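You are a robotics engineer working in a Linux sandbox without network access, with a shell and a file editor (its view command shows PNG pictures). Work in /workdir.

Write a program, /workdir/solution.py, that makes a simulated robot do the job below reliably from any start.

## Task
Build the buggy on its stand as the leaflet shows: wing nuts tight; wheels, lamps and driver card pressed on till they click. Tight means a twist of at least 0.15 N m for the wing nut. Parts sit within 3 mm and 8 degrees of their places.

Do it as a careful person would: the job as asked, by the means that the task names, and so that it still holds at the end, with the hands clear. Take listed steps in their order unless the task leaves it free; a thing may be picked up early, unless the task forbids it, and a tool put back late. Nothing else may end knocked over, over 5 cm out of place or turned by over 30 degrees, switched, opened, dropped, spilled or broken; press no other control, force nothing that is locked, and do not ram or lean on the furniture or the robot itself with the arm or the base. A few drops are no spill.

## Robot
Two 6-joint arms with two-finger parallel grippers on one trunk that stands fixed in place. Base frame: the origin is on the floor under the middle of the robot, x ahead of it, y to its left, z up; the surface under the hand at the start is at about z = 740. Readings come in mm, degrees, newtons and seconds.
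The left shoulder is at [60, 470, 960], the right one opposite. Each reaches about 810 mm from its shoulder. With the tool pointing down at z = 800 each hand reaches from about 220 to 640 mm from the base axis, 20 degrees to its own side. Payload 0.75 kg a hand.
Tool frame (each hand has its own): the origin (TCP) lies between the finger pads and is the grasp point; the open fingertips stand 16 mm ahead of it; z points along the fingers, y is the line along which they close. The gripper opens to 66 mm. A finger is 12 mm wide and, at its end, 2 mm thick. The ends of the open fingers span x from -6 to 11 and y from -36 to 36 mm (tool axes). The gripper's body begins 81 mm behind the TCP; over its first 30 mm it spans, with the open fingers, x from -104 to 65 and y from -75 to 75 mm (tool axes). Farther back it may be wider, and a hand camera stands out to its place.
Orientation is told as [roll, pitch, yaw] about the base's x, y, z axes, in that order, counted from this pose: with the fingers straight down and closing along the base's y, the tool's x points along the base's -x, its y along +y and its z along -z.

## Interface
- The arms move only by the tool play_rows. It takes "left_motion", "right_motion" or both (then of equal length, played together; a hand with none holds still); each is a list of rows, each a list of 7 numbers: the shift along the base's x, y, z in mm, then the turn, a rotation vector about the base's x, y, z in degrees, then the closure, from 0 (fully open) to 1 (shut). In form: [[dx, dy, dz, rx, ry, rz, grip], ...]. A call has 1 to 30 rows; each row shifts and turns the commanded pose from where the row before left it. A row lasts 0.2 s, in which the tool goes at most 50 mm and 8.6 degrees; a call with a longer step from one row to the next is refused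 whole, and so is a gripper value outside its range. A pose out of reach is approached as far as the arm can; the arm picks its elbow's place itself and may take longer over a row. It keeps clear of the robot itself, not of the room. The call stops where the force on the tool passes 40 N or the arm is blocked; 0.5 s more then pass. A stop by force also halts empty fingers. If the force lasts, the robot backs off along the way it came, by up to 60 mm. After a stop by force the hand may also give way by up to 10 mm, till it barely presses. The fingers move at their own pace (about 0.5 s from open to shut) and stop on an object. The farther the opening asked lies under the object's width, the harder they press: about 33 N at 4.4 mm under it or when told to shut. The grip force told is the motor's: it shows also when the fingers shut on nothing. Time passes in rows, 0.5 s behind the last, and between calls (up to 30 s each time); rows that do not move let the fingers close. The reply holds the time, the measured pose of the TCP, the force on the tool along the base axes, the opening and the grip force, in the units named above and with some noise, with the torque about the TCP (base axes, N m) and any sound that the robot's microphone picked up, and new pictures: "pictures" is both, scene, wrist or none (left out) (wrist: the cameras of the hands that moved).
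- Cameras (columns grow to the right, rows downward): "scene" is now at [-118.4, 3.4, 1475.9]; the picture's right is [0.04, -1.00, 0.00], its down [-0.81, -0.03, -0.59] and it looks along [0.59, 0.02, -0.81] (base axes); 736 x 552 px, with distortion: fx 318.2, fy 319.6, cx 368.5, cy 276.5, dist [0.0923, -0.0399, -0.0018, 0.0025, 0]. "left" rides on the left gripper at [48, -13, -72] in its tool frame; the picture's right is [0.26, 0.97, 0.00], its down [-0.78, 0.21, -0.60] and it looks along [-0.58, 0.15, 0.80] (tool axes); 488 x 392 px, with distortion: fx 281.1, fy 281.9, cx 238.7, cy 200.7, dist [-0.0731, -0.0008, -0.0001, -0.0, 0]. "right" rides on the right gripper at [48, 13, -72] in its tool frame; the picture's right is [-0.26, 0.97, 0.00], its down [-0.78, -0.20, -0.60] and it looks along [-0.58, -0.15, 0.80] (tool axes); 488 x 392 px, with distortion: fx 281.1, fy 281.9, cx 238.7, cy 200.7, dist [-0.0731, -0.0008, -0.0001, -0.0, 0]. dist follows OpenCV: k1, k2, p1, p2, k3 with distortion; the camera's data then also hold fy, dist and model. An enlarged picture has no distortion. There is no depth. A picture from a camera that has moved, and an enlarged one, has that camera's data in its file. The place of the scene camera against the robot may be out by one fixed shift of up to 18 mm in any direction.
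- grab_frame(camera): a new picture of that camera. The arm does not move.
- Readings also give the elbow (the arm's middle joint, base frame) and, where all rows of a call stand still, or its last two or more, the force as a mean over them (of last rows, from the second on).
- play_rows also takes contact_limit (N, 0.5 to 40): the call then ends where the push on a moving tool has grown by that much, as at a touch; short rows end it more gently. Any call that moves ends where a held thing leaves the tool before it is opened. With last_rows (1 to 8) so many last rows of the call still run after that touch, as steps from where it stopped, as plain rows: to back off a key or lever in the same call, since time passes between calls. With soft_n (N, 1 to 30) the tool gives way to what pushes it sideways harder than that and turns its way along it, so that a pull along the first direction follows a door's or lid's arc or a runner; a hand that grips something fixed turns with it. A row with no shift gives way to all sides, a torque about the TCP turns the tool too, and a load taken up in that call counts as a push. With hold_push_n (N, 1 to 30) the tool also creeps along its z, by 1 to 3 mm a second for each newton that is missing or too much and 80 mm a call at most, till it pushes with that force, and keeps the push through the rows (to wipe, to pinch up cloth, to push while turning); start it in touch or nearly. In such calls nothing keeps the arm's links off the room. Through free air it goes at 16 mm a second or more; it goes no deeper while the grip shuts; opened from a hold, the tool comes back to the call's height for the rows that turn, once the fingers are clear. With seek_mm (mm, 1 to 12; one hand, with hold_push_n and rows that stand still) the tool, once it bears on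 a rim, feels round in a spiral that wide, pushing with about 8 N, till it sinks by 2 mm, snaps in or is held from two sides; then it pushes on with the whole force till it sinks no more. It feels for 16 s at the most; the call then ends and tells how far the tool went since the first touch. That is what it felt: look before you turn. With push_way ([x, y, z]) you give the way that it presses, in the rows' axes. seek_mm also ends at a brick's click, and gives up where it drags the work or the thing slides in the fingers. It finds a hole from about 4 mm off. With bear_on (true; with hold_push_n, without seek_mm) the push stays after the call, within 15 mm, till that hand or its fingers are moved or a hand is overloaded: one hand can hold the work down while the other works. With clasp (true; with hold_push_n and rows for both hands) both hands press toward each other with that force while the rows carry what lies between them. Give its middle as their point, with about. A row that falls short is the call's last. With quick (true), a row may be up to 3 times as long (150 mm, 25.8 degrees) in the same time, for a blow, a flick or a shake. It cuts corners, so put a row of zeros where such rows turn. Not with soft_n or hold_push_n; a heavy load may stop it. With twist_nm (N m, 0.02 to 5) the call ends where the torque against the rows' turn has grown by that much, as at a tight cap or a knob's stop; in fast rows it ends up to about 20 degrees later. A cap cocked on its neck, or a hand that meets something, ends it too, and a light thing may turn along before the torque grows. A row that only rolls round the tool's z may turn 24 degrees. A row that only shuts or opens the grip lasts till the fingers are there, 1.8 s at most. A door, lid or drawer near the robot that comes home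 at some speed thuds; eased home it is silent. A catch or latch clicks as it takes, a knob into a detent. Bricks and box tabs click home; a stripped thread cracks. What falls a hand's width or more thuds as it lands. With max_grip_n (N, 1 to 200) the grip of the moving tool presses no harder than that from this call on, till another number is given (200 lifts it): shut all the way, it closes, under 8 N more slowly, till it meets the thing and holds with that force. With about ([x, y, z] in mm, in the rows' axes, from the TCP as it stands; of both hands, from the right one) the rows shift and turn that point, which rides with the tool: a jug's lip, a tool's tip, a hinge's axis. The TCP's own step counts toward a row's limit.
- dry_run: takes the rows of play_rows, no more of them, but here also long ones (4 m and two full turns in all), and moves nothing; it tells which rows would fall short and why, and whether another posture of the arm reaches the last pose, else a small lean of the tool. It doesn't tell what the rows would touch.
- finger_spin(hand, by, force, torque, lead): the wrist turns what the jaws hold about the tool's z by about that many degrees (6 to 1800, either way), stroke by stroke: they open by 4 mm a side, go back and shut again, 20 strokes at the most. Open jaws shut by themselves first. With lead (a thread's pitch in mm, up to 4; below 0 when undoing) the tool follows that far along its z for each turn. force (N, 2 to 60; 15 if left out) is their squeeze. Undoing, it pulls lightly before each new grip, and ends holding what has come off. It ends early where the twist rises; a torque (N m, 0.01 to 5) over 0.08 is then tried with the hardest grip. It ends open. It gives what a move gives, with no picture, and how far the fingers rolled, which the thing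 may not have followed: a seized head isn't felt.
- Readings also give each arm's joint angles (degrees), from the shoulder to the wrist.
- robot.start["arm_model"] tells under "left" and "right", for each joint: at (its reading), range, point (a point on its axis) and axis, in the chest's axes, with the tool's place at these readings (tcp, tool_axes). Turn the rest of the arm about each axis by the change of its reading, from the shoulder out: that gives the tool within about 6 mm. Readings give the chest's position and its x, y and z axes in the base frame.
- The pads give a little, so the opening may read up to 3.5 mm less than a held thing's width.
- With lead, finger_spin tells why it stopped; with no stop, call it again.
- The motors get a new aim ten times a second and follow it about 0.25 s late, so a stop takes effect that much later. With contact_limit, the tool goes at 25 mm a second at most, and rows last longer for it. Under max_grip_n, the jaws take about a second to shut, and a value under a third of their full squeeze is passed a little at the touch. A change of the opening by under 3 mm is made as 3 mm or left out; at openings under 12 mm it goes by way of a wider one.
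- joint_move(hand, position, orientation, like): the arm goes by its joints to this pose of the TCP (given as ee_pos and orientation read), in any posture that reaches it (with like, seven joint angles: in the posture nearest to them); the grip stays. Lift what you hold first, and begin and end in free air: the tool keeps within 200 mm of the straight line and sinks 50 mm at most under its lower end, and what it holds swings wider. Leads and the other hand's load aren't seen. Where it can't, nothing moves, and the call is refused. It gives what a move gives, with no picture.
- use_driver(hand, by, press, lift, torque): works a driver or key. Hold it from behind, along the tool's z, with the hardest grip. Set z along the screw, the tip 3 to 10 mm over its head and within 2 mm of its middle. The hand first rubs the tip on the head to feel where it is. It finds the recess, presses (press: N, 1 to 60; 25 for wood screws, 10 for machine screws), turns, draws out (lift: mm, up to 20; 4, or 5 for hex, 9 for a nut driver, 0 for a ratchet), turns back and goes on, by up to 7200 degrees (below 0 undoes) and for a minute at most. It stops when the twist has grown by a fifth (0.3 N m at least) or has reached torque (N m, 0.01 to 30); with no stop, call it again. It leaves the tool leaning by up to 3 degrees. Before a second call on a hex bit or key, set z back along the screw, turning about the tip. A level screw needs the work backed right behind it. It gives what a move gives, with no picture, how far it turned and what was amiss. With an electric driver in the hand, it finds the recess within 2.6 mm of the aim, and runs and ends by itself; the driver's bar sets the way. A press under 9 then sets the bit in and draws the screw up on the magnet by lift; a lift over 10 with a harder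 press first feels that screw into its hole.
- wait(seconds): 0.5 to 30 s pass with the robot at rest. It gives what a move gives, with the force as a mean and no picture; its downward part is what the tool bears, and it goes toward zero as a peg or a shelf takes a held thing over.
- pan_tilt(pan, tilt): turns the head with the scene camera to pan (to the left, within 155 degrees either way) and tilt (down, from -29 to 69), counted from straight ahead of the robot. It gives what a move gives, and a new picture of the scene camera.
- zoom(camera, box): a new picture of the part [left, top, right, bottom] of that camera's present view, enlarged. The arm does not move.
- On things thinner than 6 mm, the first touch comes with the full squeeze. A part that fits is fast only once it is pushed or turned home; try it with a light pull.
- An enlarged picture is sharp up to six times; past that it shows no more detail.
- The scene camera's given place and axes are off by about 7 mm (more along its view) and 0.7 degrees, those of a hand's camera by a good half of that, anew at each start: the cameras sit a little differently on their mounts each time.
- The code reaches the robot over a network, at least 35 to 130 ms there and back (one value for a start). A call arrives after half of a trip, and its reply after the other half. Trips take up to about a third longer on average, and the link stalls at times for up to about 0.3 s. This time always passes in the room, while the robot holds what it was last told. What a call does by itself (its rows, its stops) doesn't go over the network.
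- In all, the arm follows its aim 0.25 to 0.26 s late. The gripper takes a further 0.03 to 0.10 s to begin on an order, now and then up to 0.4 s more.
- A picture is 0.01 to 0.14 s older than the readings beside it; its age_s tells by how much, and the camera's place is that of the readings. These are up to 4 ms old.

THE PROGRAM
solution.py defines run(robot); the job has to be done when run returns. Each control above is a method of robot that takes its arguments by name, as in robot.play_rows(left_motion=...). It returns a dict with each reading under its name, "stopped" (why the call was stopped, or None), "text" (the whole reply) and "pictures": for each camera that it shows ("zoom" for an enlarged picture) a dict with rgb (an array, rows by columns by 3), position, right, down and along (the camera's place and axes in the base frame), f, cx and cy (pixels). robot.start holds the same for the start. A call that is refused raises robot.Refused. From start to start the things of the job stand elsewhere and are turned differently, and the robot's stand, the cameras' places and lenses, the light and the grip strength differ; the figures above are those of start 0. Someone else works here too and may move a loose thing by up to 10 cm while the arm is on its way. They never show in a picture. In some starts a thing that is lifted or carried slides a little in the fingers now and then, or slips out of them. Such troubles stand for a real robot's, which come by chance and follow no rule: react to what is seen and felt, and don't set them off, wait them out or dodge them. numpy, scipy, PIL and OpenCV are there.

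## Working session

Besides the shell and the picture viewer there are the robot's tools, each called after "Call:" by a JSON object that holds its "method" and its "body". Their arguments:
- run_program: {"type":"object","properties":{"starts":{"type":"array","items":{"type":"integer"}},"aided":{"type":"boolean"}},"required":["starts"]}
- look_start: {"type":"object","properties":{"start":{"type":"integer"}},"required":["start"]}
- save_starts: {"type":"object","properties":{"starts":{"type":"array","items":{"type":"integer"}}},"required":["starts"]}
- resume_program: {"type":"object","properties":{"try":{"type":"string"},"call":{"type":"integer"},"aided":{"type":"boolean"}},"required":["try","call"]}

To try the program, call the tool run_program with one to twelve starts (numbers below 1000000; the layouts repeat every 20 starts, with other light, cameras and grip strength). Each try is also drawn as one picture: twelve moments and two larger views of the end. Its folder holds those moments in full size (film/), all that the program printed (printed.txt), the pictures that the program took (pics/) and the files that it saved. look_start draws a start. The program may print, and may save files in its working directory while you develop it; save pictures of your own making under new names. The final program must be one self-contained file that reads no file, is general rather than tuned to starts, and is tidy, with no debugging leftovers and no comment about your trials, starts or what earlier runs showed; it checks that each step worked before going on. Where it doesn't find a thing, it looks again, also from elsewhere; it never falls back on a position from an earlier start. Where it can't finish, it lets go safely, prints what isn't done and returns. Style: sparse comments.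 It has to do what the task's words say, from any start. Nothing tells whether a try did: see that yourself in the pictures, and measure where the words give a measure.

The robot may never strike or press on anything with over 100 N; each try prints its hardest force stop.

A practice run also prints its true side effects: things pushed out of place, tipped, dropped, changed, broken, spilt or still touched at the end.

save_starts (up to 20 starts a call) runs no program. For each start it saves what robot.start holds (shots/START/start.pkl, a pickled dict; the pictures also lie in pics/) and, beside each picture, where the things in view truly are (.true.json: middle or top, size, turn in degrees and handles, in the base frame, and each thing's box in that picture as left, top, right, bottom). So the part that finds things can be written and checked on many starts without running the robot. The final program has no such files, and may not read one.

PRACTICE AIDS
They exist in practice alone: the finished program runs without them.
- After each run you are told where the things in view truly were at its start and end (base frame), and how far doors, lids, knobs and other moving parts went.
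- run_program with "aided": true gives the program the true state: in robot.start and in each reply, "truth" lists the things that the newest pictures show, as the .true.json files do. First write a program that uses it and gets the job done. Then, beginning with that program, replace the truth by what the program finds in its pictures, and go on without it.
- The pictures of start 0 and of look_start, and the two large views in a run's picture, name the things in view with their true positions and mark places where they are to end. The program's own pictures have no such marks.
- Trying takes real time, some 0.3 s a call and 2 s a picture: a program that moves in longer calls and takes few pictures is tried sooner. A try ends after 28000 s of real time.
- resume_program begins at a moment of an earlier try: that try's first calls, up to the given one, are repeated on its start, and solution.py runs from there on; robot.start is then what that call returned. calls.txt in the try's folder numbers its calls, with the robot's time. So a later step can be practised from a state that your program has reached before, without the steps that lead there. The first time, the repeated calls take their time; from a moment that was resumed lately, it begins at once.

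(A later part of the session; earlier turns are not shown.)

```bash
cd /workdir && cat src/10_math.py src/20_solids.py src/30_vision.py
```

```text
import math

import cv2
import numpy as np
from scipy.optimize import linprog, nnls
from scipy.spatial.transform import Rotation

X, Y, Z = np.eye(3)
RAD = math.pi / 180
DOWN = np.diag([-1.0, 1.0, -1.0])


def vec(*a):
    return np.array(a, float)


def norm(v):
    return float(np.linalg.norm(v))


def unit(v):
    return v / max(norm(v), 1e-12)


def rot(v):
    return cv2.Rodrigues(np.asarray(v, float) * RAD)[0]


def rotvec(R):
    v = vec(R[2, 1] - R[1, 2], R[0, 2] - R[2, 0], R[1, 0] - R[0, 1])
    a = math.atan2(norm(v), R[0, 0] + R[1, 1] + R[2, 2] - 1)
    return unit(v) * a / RAD if a < 3 else Rotation.from_matrix(R).as_rotvec(degrees=True)


def angle(a, b):
    return math.degrees(math.acos(min(1.0, max(-1.0, float(unit(a) @ unit(b))))))


def pose(p=(0, 0, 0), R=None):
    T = np.eye(4)
    T[:3, 3] = p
    if R is not None:
        T[:3, :3] = R
    return T


def inv(T):
    return pose(-T[:3, :3].T @ T[:3, 3], T[:3, :3].T)


def apply(T, P):
    return np.asarray(P, float) @ T[:3, :3].T + T[:3, 3]


def shifted(T, d):
    return pose(T[:3, 3] + d, T[:3, :3])


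def motion(d, about):
    """Rigid motion by shift d[:3] and turn d[3:] about a point."""
    R = rot(d[3:])
    return pose(about + d[:3] - R @ about, R)


def between(A, B, about=None):
    """The shift and turn that take pose A to pose B."""
    about = A[:3, 3] if about is None else about
    M = B @ inv(A)
    return np.r_[apply(M, about) - about, rotvec(M[:3, :3])]


def spread(shift, turn, R=np.eye(3)):
    """Square root of a pose covariance, from deviations along the axes of R."""
    L = np.zeros((6, 6))
    L[:3, :3] = R * (np.ones(3) * shift)
    L[3:, 3:] = R * (np.ones(3) * turn)
    return L
# ---------------------------------------------------------------- solids

class Solid:
    """A convex solid lofted through rings of points."""

    def __init__(self, rings, colour, curved=False, trust=1.0):
        V = np.array(rings, float)
        K, N = V.shape[:2]
        self.points, self.colour, self.trust = V.reshape(-1, 3), vec(*colour), trust
        self.centre = (self.points.min(0) + self.points.max(0)) / 2
        self.radius = np.linalg.norm(self.points - self.centre, axis=1).max()
        W = np.roll(V, -1, 1)
        n = np.cross(W[1:] - V[:-1], V[1:] - W[:-1]).reshape(-1, 3)
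        on = np.r_[V[:-1].reshape(-1, 3), V[0, :1], V[-1, :1]]
        n = np.r_[n, [np.cross(V[k], W[k]).sum(0) for k in (0, -1)]]
        n /= np.linalg.norm(n, axis=1)[:, None]
        n *= np.sign(((on - self.points.mean(0)) * n).sum(1))[:, None]
        self.n, self.d = n, (n * on).sum(1)
        side = np.arange((K - 1) * N).reshape(K - 1, N)
        caps = np.full((1, N), (K - 1) * N)
        self.a = np.r_[V.reshape(-1, 3), V[:-1].reshape(-1, 3)]
        self.b = np.r_[W.reshape(-1, 3), V[1:].reshape(-1, 3)]
        self.n1 = n[np.r_[np.r_[caps, side].ravel(), side.ravel()]]
        self.n2 = n[np.r_[np.r_[side, caps + 1].ravel(), np.roll(side, 1, 1).ravel()]]
        self.smooth = np.full(len(self.a), curved)
        self.smooth[:N] = self.smooth[(K - 1) * N:K * N] = False


AXES = {'x': [2, 0, 1], 'y': [0, 2, 1], 'z': [0, 1, 2]}


def prism(outline, lo, hi, colour, axis='z', **kw):
    return Solid([np.c_[outline, np.full(len(outline), h)][:, AXES[axis]] for h in (lo, hi)], colour, **kw)


def box(x0, x1, y0, y1, z0, z1, colour, **kw):
    return prism([(x0, y0), (x1, y0), (x1, y1), (x0, y1)], z0, z1, colour, **kw)


def lathe(at, profile, colour, axis='z', sides=20, **kw):
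    t = np.arange(sides) * 2 * math.pi / sides
    grow = 2 / (1 + math.cos(math.pi / sides))
    rings = [np.c_[at[0] + grow * r * np.cos(t), at[1] + grow * r * np.sin(t), np.full(sides, h)] for r, h in profile]
    return Solid([ring[:, AXES[axis]] for ring in rings], colour, curved=True, **kw)


def rod(at, r, lo, hi, colour, axis='z', **kw):
    return lathe(at, [(r, lo), (r, hi)], colour, axis, **kw)


def skin(solid, gap):
    """Points all over a solid that has two rings."""
    low, high = np.split(solid.points, 2)
    points = []
    for t in np.linspace(0, 1, int(np.linalg.norm(high - low, axis=1).max() / gap) + 2):
        ring = low + (high - low) * t
        for size in np.linspace(1, 0, int(solid.radius / 2 / gap) + 2 if t in (0, 1) else 1):
            loop = ring.mean(0) + (ring - ring.mean(0)) * size
            for a, b in zip(loop, np.roll(loop, -1, 0)):
                points.append(np.linspace(a, b, int(norm(b - a) / gap) + 1, endpoint=False))
    points = np.concatenate(points)
    return points[np.unique(np.rint(points / gap * 3), axis=0, return_index=True)[1]]


class Shape:
    """Convex solids, and lines drawn on level ground, in one frame."""

    def __init__(self, solids, lines=(), shiny=False):
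        self.solids, self.shiny = solids, shiny
        self.centres = np.array([s.centre for s in solids])
        self.radii = np.array([s.radius for s in solids])
        self.points = np.concatenate([s.points for s in solids])
        self.los, self.his = [np.array([f(s.points, 0) for s in solids]) for f in (np.min, np.max)]
        self.lo, self.hi = self.los.min(0), self.his.max(0)
        self.centre = (self.lo + self.hi) / 2
        self.radius = np.linalg.norm(self.points - self.centre, axis=1).max()
        cols = [np.concatenate([getattr(s, k) for s in solids]) for k in ('a', 'b', 'n1', 'n2', 'smooth')]
        cols.append(np.concatenate([np.full(len(s.a), s.trust) for s in solids]))
        cols.append(np.zeros(len(cols[0]), bool))
        if len(lines):
            L, m = np.array(lines, float), len(lines)
            up = np.tile(Z, (m, 1))
            more = [L[:, 0], L[:, 1], up, up, np.zeros(m, bool), np.ones(m), np.ones(m, bool)]
            cols = [np.concatenate(c) for c in zip(cols, more)]
        a, b = cols[:2]
        cuts = np.ceil(np.linalg.norm(b - a, axis=1) / 16 + 1e-9).astype(int) * (cols[5] > 0)
        i = np.repeat(np.arange(len(a)), cuts)
        k = np.arange(len(i)) - np.repeat(np.cumsum(cuts) - cuts, cuts)
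        step = (b - a)[i] / cuts[i, None]
        self.source, self.span = i, np.c_[k, k + 1] / cuts[i, None]
        self.a, self.b = a[i] + step * k[:, None], a[i] + step * (k[:, None] + 1)
        self.n1, self.n2, self.smooth, self.trust, self.line = [c[i] for c in cols[2:]]


def cast(things, origin, rays, shade=0.34):
    """Distance, shaded colour and index of the first thing that each unit ray meets."""
    dist = np.full(len(rays), np.inf)
    colour = np.full((len(rays), 3), 128.0)
    who = np.full(len(rays), -1)
    for k, (shape, T) in enumerate(things):
        R = T[:3, :3]
        o, D = (origin - T[:3, 3]) @ R, rays @ R
        c = shape.centre - o
        near = np.nonzero(c @ c - np.maximum(D @ c, 0) ** 2 < shape.radius ** 2)[0]
        if not len(near):
            continue
        C = shape.centres - o
        close = (C * C).sum(1) - np.maximum(D[near] @ C.T, 0) ** 2 < shape.radii ** 2
        for j in np.nonzero(close.any(0))[0]:
            s, i = shape.solids[j], near[close[:, j]]
            slope = D[i] @ s.n.T
            slope[slope == 0] = 1e-12
            t = (s.d - s.n @ o) / slope
            entry = np.where(slope < 0, t, -np.inf)
            face = entry.argmax(1)
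            t_in = entry[np.arange(len(i)), face]
            hit = (t_in < np.where(slope > 0, t, np.inf).min(1)) & (t_in > 0) & (t_in < dist[i])
            i = i[hit]
            dist[i], who[i] = t_in[hit], k
            colour[i] = s.colour * (1 - shade + shade * np.maximum(s.n[face[hit]] @ R[2], 0))[:, None]
    return dist, colour, who
# ---------------------------------------------------------------- vision

# Brightness counts for less than hue, so that shadows make weak edges.
TONE = np.array([[0.29, 0.29, 0.29], [0.71, 0.0, -0.71], [-0.41, 0.82, -0.41]])
BLACK = 14.0


def camera_pose(pic):
    u, _, vt = np.linalg.svd(np.array([pic['right'], pic['down'], pic['along']], float).T)
    return pose(pic['position'], u @ vt)


class View:
    """A picture without distortion, and the pose T of its camera."""

    def __init__(self, pic, T=None):
        rgb = np.ascontiguousarray(pic['rgb'])
        self.h, self.w = rgb.shape[:2]
        self.f, self.c = float(pic['f']), vec(pic['cx'], pic['cy'])
        self.valid = np.ones((self.h, self.w), np.uint8)
        if pic.get('dist') is not None:
            K = np.array([[self.f, 0, self.c[0]], [0, pic.get('fy', self.f), self.c[1]], [0, 0, 1]])
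            new = np.array([[self.f, 0, self.c[0]], [0, self.f, self.c[1]], [0, 0, 1]])
            maps = cv2.initUndistortRectifyMap(K, vec(*pic['dist']), None, new, (self.w, self.h), cv2.CV_32FC1)
            rgb = cv2.remap(rgb, *maps, cv2.INTER_CUBIC, borderMode=cv2.BORDER_REPLICATE)
            self.valid = cv2.remap(self.valid, *maps, cv2.INTER_NEAREST)
        self.rgb = rgb
        self.smooth = cv2.GaussianBlur(rgb.astype(np.float32), (0, 0), 0.8)
        self.T = camera_pose(pic) if T is None else T

    def project(self, P):
        Q = (np.asarray(P, float) - self.T[:3, 3]) @ self.T[:3, :3]
        return Q[..., :2] * self.f / np.maximum(Q[..., 2:], 1e-3) + self.c, Q[..., 2]

    def rays(self, uv):
        D = np.c_[(np.atleast_2d(uv) - self.c) / self.f, np.ones(len(np.atleast_2d(uv)))]
        return D / np.linalg.norm(D, axis=1)[:, None] @ self.T[:3, :3].T

    def on_level(self, uv, z):
        D = self.rays(uv)
        return self.T[:3, 3] + D * ((z - self.T[2, 3]) / D[:, 2])[:, None]

    def inside(self, uv, margin=0):
        return ((uv >= margin) & (uv <= vec(self.w, self.h) - 1 - margin)).all(-1)

    def sample(self, uv):
        uv = np.asarray(uv, np.float32)
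        return cv2.remap(self.smooth, uv[..., 0], uv[..., 1], cv2.INTER_LINEAR, borderMode=cv2.BORDER_REPLICATE)


class Edges:
    """Visible edge points of the movers in a view, and how well each fits at every sideways offset."""

    def __init__(self, view, movers, others, reach, count):
        self.view, self.n = view, 0
        eye = view.T[:3, 3]
        rows = []
        for k, (s, T) in enumerate(movers):
            to = apply(inv(T), eye) - s.a
            f1, f2 = (to * s.n1).sum(1) > 0, (to * s.n2).sum(1) > 0
            i = np.nonzero(np.where(s.smooth, f1 != f2, f1 | f2))[0]
            rows.append(np.c_[apply(T, s.a[i]), apply(T, s.b[i]), s.trust[i], s.line[i], np.full(len(i), k), i])
        E = np.concatenate(rows)
        (ua, za), (ub, zb) = view.project(E[:, :3]), view.project(E[:, 3:6])
        keep = (za > 15) & (zb > 15) & (view.inside(ua) | view.inside(ub) | view.inside((ua + ub) / 2))
        E, along = E[keep], (ub - ua)[keep]
        length = np.linalg.norm(along, axis=1)
        share = length * np.where(E[:, 7], 0.5, 1.0)
        if share.sum() < 30:
            return
        ends = np.cumsum(share)
        gap = max(2.5, ends[-1] / (2 * count))
        at = np.arange(gap / 2, ends[-1], gap)
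        i = np.searchsorted(ends, at)
        part = 1 - (ends[i] - at) / share[i]
        E, tangent = E[i], along[i] / length[i, None]
        P = E[:, :3] + (E[:, 3:6] - E[:, :3]) * part[:, None]
        uv, depth = view.project(P)
        normal = tangent[:, ::-1] * (1, -1)
        line = E[:, 7] > 0
        off = np.where(line, 3.0, 1.3)[:, None] * normal
        dist, colour, who = cast(movers + others, eye, view.rays(np.r_[uv, uv - off, uv + off]))
        n = len(P)
        tone = np.log(colour + BLACK) @ TONE.T
        expect = tone[2 * n:] - tone[n:2 * n]
        strength = np.linalg.norm(expect, axis=1)
        own = (who[n:2 * n] == E[:, 8]) | (who[2 * n:] == E[:, 8])
        shiny = np.array([s.shiny for s, _ in movers])[E[:, 8].astype(int)]
        keep = view.inside(uv, 3) & own & (dist[:n] > np.linalg.norm(P - eye, axis=1) - 0.4)
        keep &= np.where(line, (strength < 0.05) & (depth < 2.2 * view.f), (strength > 0.1) | shiny)
        keep[keep] = view.valid[uv[keep, 1].astype(int), uv[keep, 0].astype(int)] > 0
        self.n = int(keep.sum())
        if not self.n:
            return
        self.P, self.uv, self.normal, self.line = P[keep], uv[keep], normal[keep], line[keep]
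        self.owner, self.edge, self.part = E[keep, 8].astype(int), E[keep, 9].astype(int), part[keep]
        self.reach = reach
        self.shiny = shiny[keep]
        strength[keep] = np.where(self.shiny, np.where(who[n:2 * n] == who[2 * n:], 0.4, 0.55)[keep], strength[keep])
        self.weight = E[keep, 6] * np.where(self.line, 0.8, np.minimum(1, strength[keep] / 0.55) ** 2)
        self.rate(tangent[keep], expect[keep], strength[keep], depth[keep])

    def rate(self, tangent, expect, strength, depth):
        steps = np.arange(-self.reach - 4, self.reach + 5)
        grid = self.uv[:, None] + steps[:, None] * self.normal[:, None]
        rgb = sum(self.view.sample(grid + t * tangent[:, None]) for t in (-1.5, 0, 1.5)) / 3 + BLACK
        way = expect / np.maximum(strength, 1e-6)[:, None]
        log = np.log(rgb)
        jump = (log[:, 6:-2] - log[:, 2:-6]) @ TONE.T
        good = np.einsum('nsc,nc->ns', jump, way)
        size = np.linalg.norm(jump, axis=2) + 1e-6
        score = np.minimum(1, np.maximum(good, 0) / np.clip(0.45 * strength, 0.1, 0.5)[:, None]) * (good / size) ** 2
        mix = (way @ TONE)[:, None] / (rgb[:, 6:-2] + rgb[:, 2:-6])
        d = rgb[:, 2:] - rgb[:, :-2]
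        left, mid, right = [(d[:, 2 + j:d.shape[1] - 4 + j] * mix).sum(2) for j in range(3)]
        if self.shiny.any():
            # Bare metal may look bright or dark.
            score[self.shiny] = np.minimum(1, size[self.shiny] / 0.4)
            slope = np.linalg.norm((d / (rgb[:, 2:] + rgb[:, :-2]) ** 0.5)[self.shiny] @ TONE.T, axis=2)
            left[self.shiny], mid[self.shiny], right[self.shiny] = [slope[:, 2 + j:slope.shape[1] - 4 + j] for j in range(3)]
        if self.line.any():
            grey = log[self.line] @ vec(0.45, 0.4, 0.15)
            m = grey.shape[1]
            wide = (self.view.f / depth[self.line] > 3)[:, None]
            rise = np.where(wide, grey[:, 4:-4] - np.maximum(grey[:, :-8], grey[:, 8:]),
                            grey[:, 4:-4] - np.maximum(grey[:, 2:-6], grey[:, 6:-2]))
            score[self.line] = np.clip((rise - 0.008) / 0.04, 0, 1)
            left[self.line], mid[self.line], right[self.line] = [grey[:, 3 + j:m - 5 + j] for j in range(3)]
        peak = (mid >= left) & (mid > right) & self.view.inside(grid[:, 4:-4], 1)
        self.score = np.where(peak, score, 0).astype(np.float32)
        self.offset = steps[4:-4] + np.clip(0.5 * (right - left) / np.maximum(2 * mid - left - right, 1e-9), -0.5, 0.5)

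    def slopes(self):
        """Sideways picture motion of each point, in pixels for a shift along the world's axes."""
        v = self.view
        Q = (self.P - v.T[:3, 3]) @ v.T[:3, :3]
        return np.c_[self.normal, -(self.normal * Q[:, :2]).sum(1) / Q[:, 2]] * (v.f / Q[:, 2:]) @ v.T[:3, :3].T

    def jacobian(self, about):
        g = self.slopes()
        return np.c_[g, np.cross(self.P - about, g) * RAD]


def search(score, weight, J, start, rng):
    """The best of many guesses z (in prior deviations) for edges that move by J (z - start)."""
    reach = score.shape[1] // 2
    rows = np.arange(len(J))[:, None] * (2 * reach + 3)
    scale = np.sqrt((J ** 2).sum(1) @ weight / weight.sum())
    best, size = start[None], np.eye(6)
    _, sv, vt = np.linalg.svd(J * np.sqrt(weight / weight.sum())[:, None], full_matrices=False)
    for blur, guesses in ((max(scale / 4, 1.5), 1500), (max(scale / 8, 1.2), 900), (max(scale / 16, 1.0), 900), (1.0, 600)):
        k = np.exp(-0.5 * (np.arange(-reach, reach + 1)[:, None] - np.arange(-reach, reach + 1)) ** 2 / blur ** 2)
        soft = np.minimum(score @ k.astype(np.float32), 1)
        soft = np.pad((soft - soft.mean(1, keepdims=True)) * weight[:, None].astype(np.float32), ((0, 0), (1, 1))).ravel()
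        for _ in range(2):
            z = np.r_[best, best[rng.integers(len(best), size=guesses)] + rng.normal(size=(guesses, 6)) @ size]
            at = np.clip(np.rint(J @ (z - start).T), -reach - 1, reach + 1).astype(int) + reach + 1
            value = soft[rows + at].sum(0) / weight.sum() - 0.004 * (z ** 2).sum(1)
            best = z[np.argsort(-value)[:12]]
            size = np.minimum(0.7, 0.8 * blur / np.maximum(sv, 1e-9))[:, None] * vt
    return best[0]


class Fit:
    def __init__(self, M, quality=0.0, points=0, cov=None):
        self.M, self.quality, self.points, self.cov = M, quality, points, cov


def track(views, movers, others, about, prior, count=500, wide=True, z=np.zeros(6)):
    """The motion M of the movers that best lays their edges on the views; prior is a covariance root."""
    rng = np.random.default_rng(0)
    fit = Fit(np.eye(4), cov=prior @ prior.T)
    for stage in range(0 if wide else 1, 3):
        d = prior @ z
        M = motion(d, about)
        moved = [(s, M @ T) for s, T in movers]
        reach = 6
        if stage == 0:
            eye = views[0].T[:3, 3]
            far = max(40.0, min(norm(apply(T, s.centre) - eye) for s, T in movers))
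            arm = min(max(norm(apply(T, s.centre) - about) + s.radius for s, T in movers), far)
            sway = np.abs(prior[:3]).max() + np.abs(prior[3:]).max() * RAD * arm
            reach = int(np.clip(3 * sway * max(v.f for v in views) / far, 8, 90))
        found = [e for e in (Edges(v, moved, others, reach, count) for v in views) if e.n]
        if sum(e.n for e in found) < 12:
            return fit
        J = np.concatenate([e.jacobian(about + d[:3]) for e in found]) @ prior
        score, offset, weight = [np.concatenate([getattr(e, k) for e in found]) for k in ('score', 'offset', 'weight')]
        start = z.copy()
        if stage == 0:
            z = search(score, weight, J, start, rng)
        rows = np.arange(len(J))
        for width in ((3.0, 2.0, 1.5), (2.5, 1.5, 1.0, 1.0), (1.2, 0.9, 0.8))[stage]:
            miss = offset - (J @ (z - start))[:, None]
            pull = score * np.exp(-0.5 * (miss / width) ** 2)
            pick = pull.argmax(1)
            w = pull[rows, pick] * weight
            # Errors of neighbouring points are alike, so many points count as few.
            w = w * min(1.0, 60 / max(w.sum(), 1e-6)) / 0.6 ** 2
            H = J.T @ (J * w[:, None]) + np.eye(6)
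            z = z + np.linalg.solve(H, J.T @ (w * miss[rows, pick]) - z)
        met = (score * np.exp(-0.5 * (miss / 1.5) ** 2)).max(1)
        fit = Fit(motion(prior @ z, about), float(met @ weight / weight.sum()), float(weight.sum()),
                  prior @ np.linalg.inv(H) @ prior.T)
    return fit
```

```bash
cd /workdir && cat src/40_models.py src/45_hand.py
```

```text
# ---------------------------------------------------------------- the kit
# Lengths are in mm. The world frame is the board's: origin on the middle of the mat, x away from the robot.

BLUE, TAN, DARK, TYRE, RED = (65, 100, 150), (190, 170, 120), (58, 58, 64), (48, 46, 46), (130, 36, 42)
YELLOW, STEEL, WHITE, TEAL = (218, 172, 38), (125, 128, 133), (210, 208, 202), (64, 136, 141)
GREEN, AMBER, GREY, HOLE = (55, 120, 75), (215, 118, 30), (92, 92, 98), (18, 20, 24)
GOLD, PINK, TABLE, GRIPPER = (225, 185, 70), (130, 100, 112), (122, 122, 124), (40, 40, 43)
MAT, TABLE_Z, MAT_HEIGHT = vec(170, 420), -9.0, 749.0
MAST_HOLDER = vec(116.2, -341, 0)
BOTH = (1, -1)


def walls(x, y, hx, hy, wx, wy, h, colour):
    return [box(x - hx, x + hx, y - hy, y - hy + wy, 0, h, colour), box(x - hx, x + hx, y + hy - wy, y + hy, 0, h, colour),
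            box(x - hx, x - hx + wx, y - hy + wy, y + hy - wy, 0, h, colour),
            box(x + hx - wx, x + hx, y - hy + wy, y + hy - wy, 0, h, colour)]


def block(x, y, hx, hy, z0, z1, colour, **kw):
    return box(x - hx, x + hx, y - hy, y + hy, z0, z1, colour, **kw)


def rounded(x0, x1, hy, z0, z1, c, colour):
    def ring(i, z):
        a, b, y, k = x0 + i, x1 - i, hy - i, c - 0.586 * i
        return [(a + k, -y, z), (b - k, -y, z), (b, k - y, z), (b, y - k, z), (b - k, y, z), (a + k, y, z), (a, y - k, z),
                (a, k - y, z)]
    solid = Solid([ring(c, z0), ring(0, z0 + c), ring(0, z1 - c), ring(c, z1)], colour)
    solid.smooth[:] = True
    return solid


def make_board():
    solids = [block(0, 0, *MAT, -0.3, 0, BLUE), block(0, 0, *MAT, TABLE_Z, -0.3, TAN, trust=0.1),
              rod(MAST_HOLDER, 10, 0, 15.7, TAN)]
    for s in BOTH:
        solids += [block(20.3 + s * 109.2, 0, 3.6, 20, 0, 20, TAN), block(20.3, s * 49.3, 20, 2.9, 0, 20, TAN),
                   block(35.6 + s * 3.5, -351.2, 2, 17, 0, 7.7, TAN), block(18.3, 341.3 + s * 25.1, 48.3, 3, 0, 8, TAN)]
        solids += [block(x + s * 16, y, 1.7, 11, 0, 5, TAN, trust=0.2) for x in (-102, -12) for y in (134.2, -134.2)]
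    return Shape(solids, [[(x, -400, 0), (x, 400, 0)] for x in range(-160, 161, 20)] +
                 [[(-160, y, 0), (160, y, 0)] for y in range(-400, 401, 20)])


def make_chassis():
    solids = [block(0, 0, 105.2, 46, -4, 0, TAN), rod((91.9, 0), 8, 0, 15, DARK), rod((91.9, 0), 4.4, 15, 15.02, HOLE)]
    solids += walls(-18.15, 0, 4.8, 18.8, 3.3, 2, 7.7, (250, 248, 240)) + walls(15.1, 0, 11.85, 16.3, 2.5, 2.5, 9.85, DARK)
    for a in BOTH:
        solids += [block(a * 55.5, 0, 5.8, 17.9, 0, 21.5, DARK), rod((a * 55.5, 0), 2.5, 21.5, 39, STEEL, sides=12, trust=0.5),
                   rod((-94.7, a * 30), 2.45, 0, 18.5, (110, 110, 110), sides=12, trust=0.5)]
        for b in BOTH:
            solids += walls(a * 41.85, b * 33.2, 34.95, 12.65, 2.6, 2.6, 5.6, DARK)
            solids.append(rod((a * 55.5, b * 13.55), 2, 21.5, 28, STEEL, sides=12, trust=0.2))
    return Shape(solids)


BOARD, CHASSIS = make_board(), make_chassis()
TABLE_TOP = Shape([box(-220, 500, -700, 680, -40, TABLE_Z, TABLE, trust=0)])
ON_STAND = pose((20.3, 0, 21))


def turns(axis, step, span=360):
    return [rot(axis * a) for a in np.arange(0, span, step)]


class Kind:
    """A type of part.

    rests: the ways it lies on a flat, of which the first `steady` are fit to set it down in.
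    pinches: (point, closing axis, width, how far the fingertips pass the point).
    twins: turns that leave it the same.
    keys: the points that have to line up with its seat.
    """

    def __init__(self, name, solids, rests, steady, pinches, twins=(np.eye(3),), axis=None, keys=((0, 0, 0),), shiny=False):
        self.name, self.steady, self.pinches, self.axis = name, steady, pinches, axis
        self.shape = Shape(solids, shiny=shiny)
        self.twins, self.keys = np.array([pose(R=R) for R in twins]), vec(*keys)
        self.outline = skin(box(*np.c_[self.shape.lo, self.shape.hi].ravel(), DARK), 6)
        self.rests = [pose(-(R @ solids[0].centre) * (1, 1, 0) - Z * (self.shape.points @ R[2]).min(), R) for R in rests]

    def turn(self, A, B):
        """The least angle between two poses of such a part."""
        trace = np.einsum('ij,nji->n', A[:3, :3].T @ B[:3, :3], self.twins[:, :3, :3]).max()
        return math.degrees(math.acos(np.clip((trace - 1) / 2, -1, 1)))


def make_motor():
    t = np.linspace(-1, 1, 5) * math.asin(0.77)
    can = [(10 * s * math.sin(a), 10 * s * math.cos(a)) for s in BOTH for a in t]
    solids = [rounded(-10.9, 26, 9.35, -11.2, 11.2, 1.2, YELLOW), box(42.7, 46.1, -8.3, 8.3, -10.2, 10.2, WHITE, trust=0.4),
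              prism(can, 26, 45, (138, 152, 162), 'x', curved=True, trust=0.4),
              prism(can, 45, 50.2, (150, 154, 156), 'x', curved=True, trust=0.4),
              rod((0, 0), 4.5, 50.2, 52.4, (150, 154, 156), 'x', sides=12, trust=0.3),
              rod((0, 0), 4.2, 9.35, 14.5, (180, 135, 20), 'y', sides=16),
              lathe((0, 0), [(2.7, 14.5), (2.7, 22), (2, 23.2)], (195, 190, 190), 'y', sides=12)]
    pinches = [((x, 0, z), Y, 18.7, 0) for x, h in ((13, 2), (20, 2), (21, 5.5), (-6, 6.5)) for z in (-h, h)]
    pinches += [((35.5, 0, 0), Y, 15.4, 1), ((18, 0, 0), Z, 22.4, 2)]
    return Kind('motor', solids, [np.eye(3), rot(X * 180), rot(X * 90), rot(Y * -90), rot(X * -55), rot(X * -125)], 3, pinches,
                keys=[(-10, 0, 0), (46, 0, 0)])


def make_plank(name, hx, hy, hz, holes, colour):
    solids = [block(0, 0, hx, hy, -hz, hz, colour)] + [rod((0, y), r, -hz - 0.02, hz + 0.02, HOLE, sides=16) for y, r in holes]
    pinches = [((0, y, 0), X, 2 * hx, 1.5) for y in (0, 8, -8, 20, -20, 32, -32)] + [((0, 0, 0), Z, 2 * hz, 1.5)]
    pinches += [((0, y, 0), unit(vec(hx, 0, z)), 2 * math.hypot(hx, hz), 2.5) for y in (0, hy - 7, 7 - hy) for z in (-hz, hz)]
    return Kind(name, solids, [np.eye(3), rot(Y * 90), rot(Y * 34)], 2, pinches,
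                [np.eye(3), rot(X * 180), rot(Y * 180), rot(Z * 180)], keys=[(0, y, 0) for y, _ in holes[-2:]])


def make_nut():
    wing = [(5, 1.2), (7, 1.2), (14, 7.2), (14, 15), (10.2, 16), (4.2, 7.2)]
    solids = [rod((0, 0), 5.8, 0, 7.2, STEEL, sides=16), rod((0, 0), 2.8, -0.02, 7.22, STEEL, sides=16)]
    solids += [prism([(s * x, z) for x, z in wing], -1.2, 1.2, STEEL, 'y') for s in BOTH]
    rests = [np.eye(3), rot(X * 90), rot(X * 113), rot(Y * 130.6)]
    pinches = [((0, 0, 10.5), X, 28, 0.7), ((0, 0, 4.5), Y, 11.2, 0.5)]
    return Kind('wing nut', solids, rests, 2, pinches, turns(Z, 180), shiny=True)


def make_wheel():
    solids = [rod((0, 0), 6.8, -8.9, 8.8, RED, 'y', sides=16), rod((0, 0), 22.4, 5.5, 8.9, RED, 'y', sides=32),
              rod((0, 0), 3.2, -8.92, -8.8, (60, 18, 20), 'y', sides=12, trust=0.5)]
    for k in range(12):
        t = (k + np.linspace(0, 1, 4)) * 30 * RAD
        arc = np.c_[np.cos(t), np.sin(t)]
        solids.append(prism(np.r_[arc * 26.05, arc[[3, 0]] * 22.3], -7.8, 7.8, TYRE, 'y', curved=True))
    return Kind('wheel', solids, [rot(X * -90), np.eye(3), rot(X * 87)], 1, [((0, 0, 0), X, 52, 4)], turns(Y, 15), axis=Y)


def make_lamp():
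    solids = [rod((0, 0), 7, 0, 8.9, (198, 196, 192)),
              lathe((0, 0), [(6.9, 8.9), (6.8, 12), (5.3, 15), (3.1, 17), (1, 17.8)], AMBER, sides=16)]
    pinches = [((0, 0, 7.5), Y, 14, 1.5), ((0, 0, 8.9), Z, 17.8, 2.5)]
    return Kind('lamp', solids, [np.eye(3), rot(Y * 90)], 2, pinches, turns(Z, 15), axis=Z)


def make_card():
    solids = [block(0, 0, 0.8, 15, 0, 42.2, GREEN), block(0, 0, 6, 10, 22, 39.9, (66, 66, 72))]
    solids += [block(0, k * 4.08, 0.83, 1.3, 0.9, 9.1, GOLD, trust=0.5) for k in range(-3, 4)]
    pinches = [((0, 0, 31), X, 12, 1.5)] + [((0, 0, z), Y, 30, past) for z in (31, 24) for past in (0.7, 2, 3.6)]
    return Kind('driver card', solids, [rot(Y * 90), rot(Y * 103), rot(X * 90)], 1, pinches, turns(Z, 180),
                keys=[(0, 15, 0), (0, -15, 0)], shiny=True)


def make_battery():
    solids = [rounded(-8.7, 8.7, 13.1, 0, 44.8, 0.6, (32, 40, 54)), block(0, 0, 8.73, 12.5, 30.4, 44, (40, 130, 85)),
              block(0, 0, 8.1, 13.13, 30.4, 44, (40, 130, 85), trust=0.3)]
    solids += [rod((0, s * 6.5), 3.4, 44.8, 48, (100, 100, 105), sides=12, trust=0.3) for s in BOTH]
    pinches = [((0, 0, z), axis, width, 1) for z in (24, 36) for axis, width in ((X, 17.4), (Y, 26.2))]
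    return Kind('battery', solids, [np.eye(3), rot(Y * 90), rot(X * 90)], 3, pinches, turns(Z, 180),
                keys=[(0, 13, 0), (0, -13, 0)])


def make_mast():
    solids = [rod((0, 0), 4, 0, 104.5, (135, 122, 92), sides=16), rod((0, 0), 4.05, 82, 102, PINK, sides=16, trust=0.4),
              box(4, 30, -0.5, 0.5, 82, 102, PINK)]
    pinches = [((0, 0, z), R @ X, 8, 3) for z in (36, 66) for R in turns(Z, 15, 180)]
    pinches += [((0, 0, z), X, 8, past) for z in (50, 66) for past in (1.5, 0.3, -1)]
    return Kind('flag mast', solids, [rot(X * 90), rot(X * -90), np.eye(3)], 2, pinches)


MOTOR, NUT, WHEEL, LAMP = make_motor(), make_nut(), make_wheel(), make_lamp()
CARD, BATTERY, MAST = make_card(), make_battery(), make_mast()
BAR = make_plank('clamp bar', 8, 42, 3, [(0, 3), (13.55, 2.65), (-13.55, 2.65)], TEAL)
BUMPER = make_plank('bumper', 9, 46, 6, [(30, 3.15), (-30, 3.15)], GREY)


class Seat:
    """Where a part belongs on the chassis: it enters along `way` and goes in by `travel`."""

    def __init__(self, name, kind, at, travel, R=None, way=-Z, click=False, drop=0.0, room=0.5):
        self.name, self.kind, self.T, self.travel, self.way, self.click = name, kind, pose(at, R), travel, way, click
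        self.drop, self.room = drop, room
        self.part, self.fast = None, False


def make_seats():
    """The seats in the leaflet's order."""
    ends, sides = {1: 'rear', -1: 'front'}, {1: 'left', -1: 'right'}
    corners = [(a, b, f'{ends[a]} {sides[b]}') for a in BOTH for b in BOTH]
    seats = [Seat(f'{name} motor', MOTOR, (a * 62.6, b * 33.2, 11.2), 5.6, np.diag([-a, b, -a * b]), room=1.2) for a, b, name in corners]
    seats += [Seat(f'{ends[a]} clamp bar', BAR, (a * 55.5, 0, 25.4), 16.6) for a in BOTH]
    seats += [Seat(f'{ends[a]} wing nut', NUT, (a * 55.5, 0, 28.4), 10.6, drop=6) for a in BOTH]
    seats += [Seat(f'{name} wheel', WHEEL, (a * 62.6, b * 56.8, 11.2), 8.5, np.diag([b, b, 1]), -b * Y, True)
              for a, b, name in corners]
    seats.append(Seat('bumper', BUMPER, (-94.7, 0, 6), 18.5, drop=8))
    seats += [Seat(f'{sides[b]} lamp', LAMP, (-94.7, b * 30, 12), 6.5, click=True) for b in BOTH]
    return seats + [Seat('driver card', CARD, (-18.15, 0, 0), 7.7, click=True), Seat('battery', BATTERY, (15.1, 0, 0), 9.85),
                    Seat('flag mast', MAST, (91.9, 0, 0), 15)]
# ---------------------------------------------------------------- gripper and arm geometry

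TIP = vec(4.2, 0, 16)
WIDE = 66.0
LENS = vec(48, 0, -72)
UPPER, FORE, HAND, CROOK = math.hypot(59.55, 300), 300.0, 199.75, math.degrees(math.atan2(59.55, 300))
STIFFNESS = vec(1.38, 4.6, 4.0, 1.36, 0.645, 0.55)  # N m for a degree
LIMITS = np.array([[-175, 175], [-104, 70], [2, 178], [-175, 175], [10, 126], [-175, 175]], float)


def make_finger(s):
    blade = Solid([[(-0.9, 0, 16), (9.2, 0, 16), (9.2, s * 1.5, 16), (-0.9, s * 1.5, 16)],
                   [(-19.6, s * 5.2, -33), (18.4, s * 5.2, -33), (18.4, s * 23.5, -33), (-19.6, s * 23.5, -33)]], GRIPPER)
    blade.smooth[:] = True
    bulge = [(-19.9, -33), (18.4, -33), (27, -40), (31, -48), (27, -57), (-24, -57), (-29, -48)]
    return Shape([blade, prism(bulge, s * 5, s * 29, GRIPPER, 'y', trust=0), box(-22, 21, s * 6, s * 28, -74, -57, GRIPPER, trust=0)])


FINGERS = {s: make_finger(s) for s in BOTH}
PALM = Shape([box(-22, 20, -75, 75, -102, -73, GRIPPER), box(-33, 20, -60, 60, -102, -90, GRIPPER),
              box(38, 68, -28, 28, -96, -66, GRIPPER), box(18, 60, -22, 22, -120, -90, GRIPPER),
              box(-38, 18, -20, 20, -134, -100, GRIPPER), box(-115, -38, -24, 24, -140, -93, GRIPPER),
              box(-28, 28, -36, 36, -230, -134, GRIPPER)])
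FINGER_SKIN = np.concatenate([skin(s, gap) for s, gap in zip(FINGERS[1].solids, (3.5, 9, 12))])
PALM_SKIN = np.concatenate([skin(s, 14) for s in PALM.solids])


def hand_points(opening):
    one = FINGER_SKIN + Y * opening / 2
    return np.r_[one, one * (1, -1, 1), PALM_SKIN]


# The farther from the fingertips, the less well a point's place is known.
HAND_SLACK = np.clip((10 - hand_points(0)[:, 2]) * 0.055, 0, 7)


def finger_things(T, opening):
    return [(FINGERS[s], T @ pose(s * Y * opening / 2)) for s in BOTH]


def clearance(points, things, slack=0.0, enough=8.0):
    """The least distance from the points, less their slack, to the things; no more than `enough`."""
    least, reach = enough, enough + np.max(slack)
    slack = np.broadcast_to(slack, len(points))
    lo, hi = points.min(0) - reach, points.max(0) + reach
    for shape, T in things:
        c = apply(T, shape.centre)
        if norm(c - np.clip(c, lo, hi)) > shape.radius:
            continue
        P = (points - T[:3, 3]) @ T[:3, :3]
        near = ((P > shape.lo - reach) & (P < shape.hi + reach)).all(1)
        if not near.any():
            continue
        P, give = P[near], slack[near]
        for j in np.nonzero(((shape.los < P.max(0) + reach) & (shape.his > P.min(0) - reach)).all(1))[0]:
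            s = shape.solids[j]
            least = min(least, ((P @ s.n.T - s.d).max(1) - give).min())
    return float(least)


def about_z(a):
    c, s = math.cos(a * RAD), math.sin(a * RAD)
    return np.array([[c, -s, 0], [s, c, 0], [0, 0, 1]])


def about_y(a):
    c, s = math.cos(a * RAD), math.sin(a * RAD)
    return np.array([[c, 0, s], [0, 1, 0], [-s, 0, c]])


def forward(side, q):
    """The tool's pose in the base frame, and its Jacobian about the TCP for degrees."""
    shoulder = vec(60, 470 * side, 960)
    A = about_z(-side * q[0])
    B = A @ about_y(q[1])
    C = B @ about_y(q[2])
    D = C @ about_z(-side * q[3])
    R = D @ about_y(q[4]) @ about_z(-side * q[5])
    elbow = shoulder + B @ vec(59.55, 0, 300)
    wrist = elbow + C[:, 2] * FORE
    tcp = wrist + R[:, 2] * HAND
    axes = np.array([-side * Z, A[:, 1], A[:, 1], -side * C[:, 2], D[:, 1], -side * R[:, 2]])
    levers = tcp - np.array([shoulder, shoulder, elbow, wrist, wrist, wrist])
    return pose(tcp, R), np.c_[np.cross(axes, levers) * RAD, axes].T


def inverse(side, T):
    """Joint angles for one or many tool poses in the base frame, and the wrist's distance from the shoulder."""
    R = T[..., :3, :3]
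    W = T[..., :3, 3] - R[..., 2] * HAND - vec(60, 470 * side, 960)
    d = np.linalg.norm(W, axis=-1)
    az, dip = np.arctan2(W[..., 1], W[..., 0]), np.arccos(W[..., 2] / d)
    a = np.arccos(np.clip((UPPER ** 2 + d ** 2 - FORE ** 2) / (2 * UPPER * d), -1, 1))
    b = np.arccos(np.clip((FORE ** 2 + d ** 2 - UPPER ** 2) / (2 * FORE * d), -1, 1))
    ca, sa, cb, sb = [v[..., None] for v in (np.cos(az), np.sin(az), np.cos(dip + b), np.sin(dip + b))]
    u, v, w = ca * R[..., 0, :] + sa * R[..., 1, :], ca * R[..., 1, :] - sa * R[..., 0, :], R[..., 2, :]
    u, w = cb * u - sb * w, sb * u + cb * w
    q = [-side * az, dip - a - CROOK * RAD, a + b + CROOK * RAD, -side * np.arctan2(v[..., 2], u[..., 2]),
         np.arccos(np.clip(w[..., 2], -1, 1)), -side * np.arctan2(w[..., 1], -w[..., 0])]
    return np.stack(q, -1) / RAD, d


def within(q, d, margin=0.0, reach=603.0):
    return ((q >= LIMITS[:, 0] + margin) & (q <= LIMITS[:, 1] - margin)).all(-1) & (d < reach)
```

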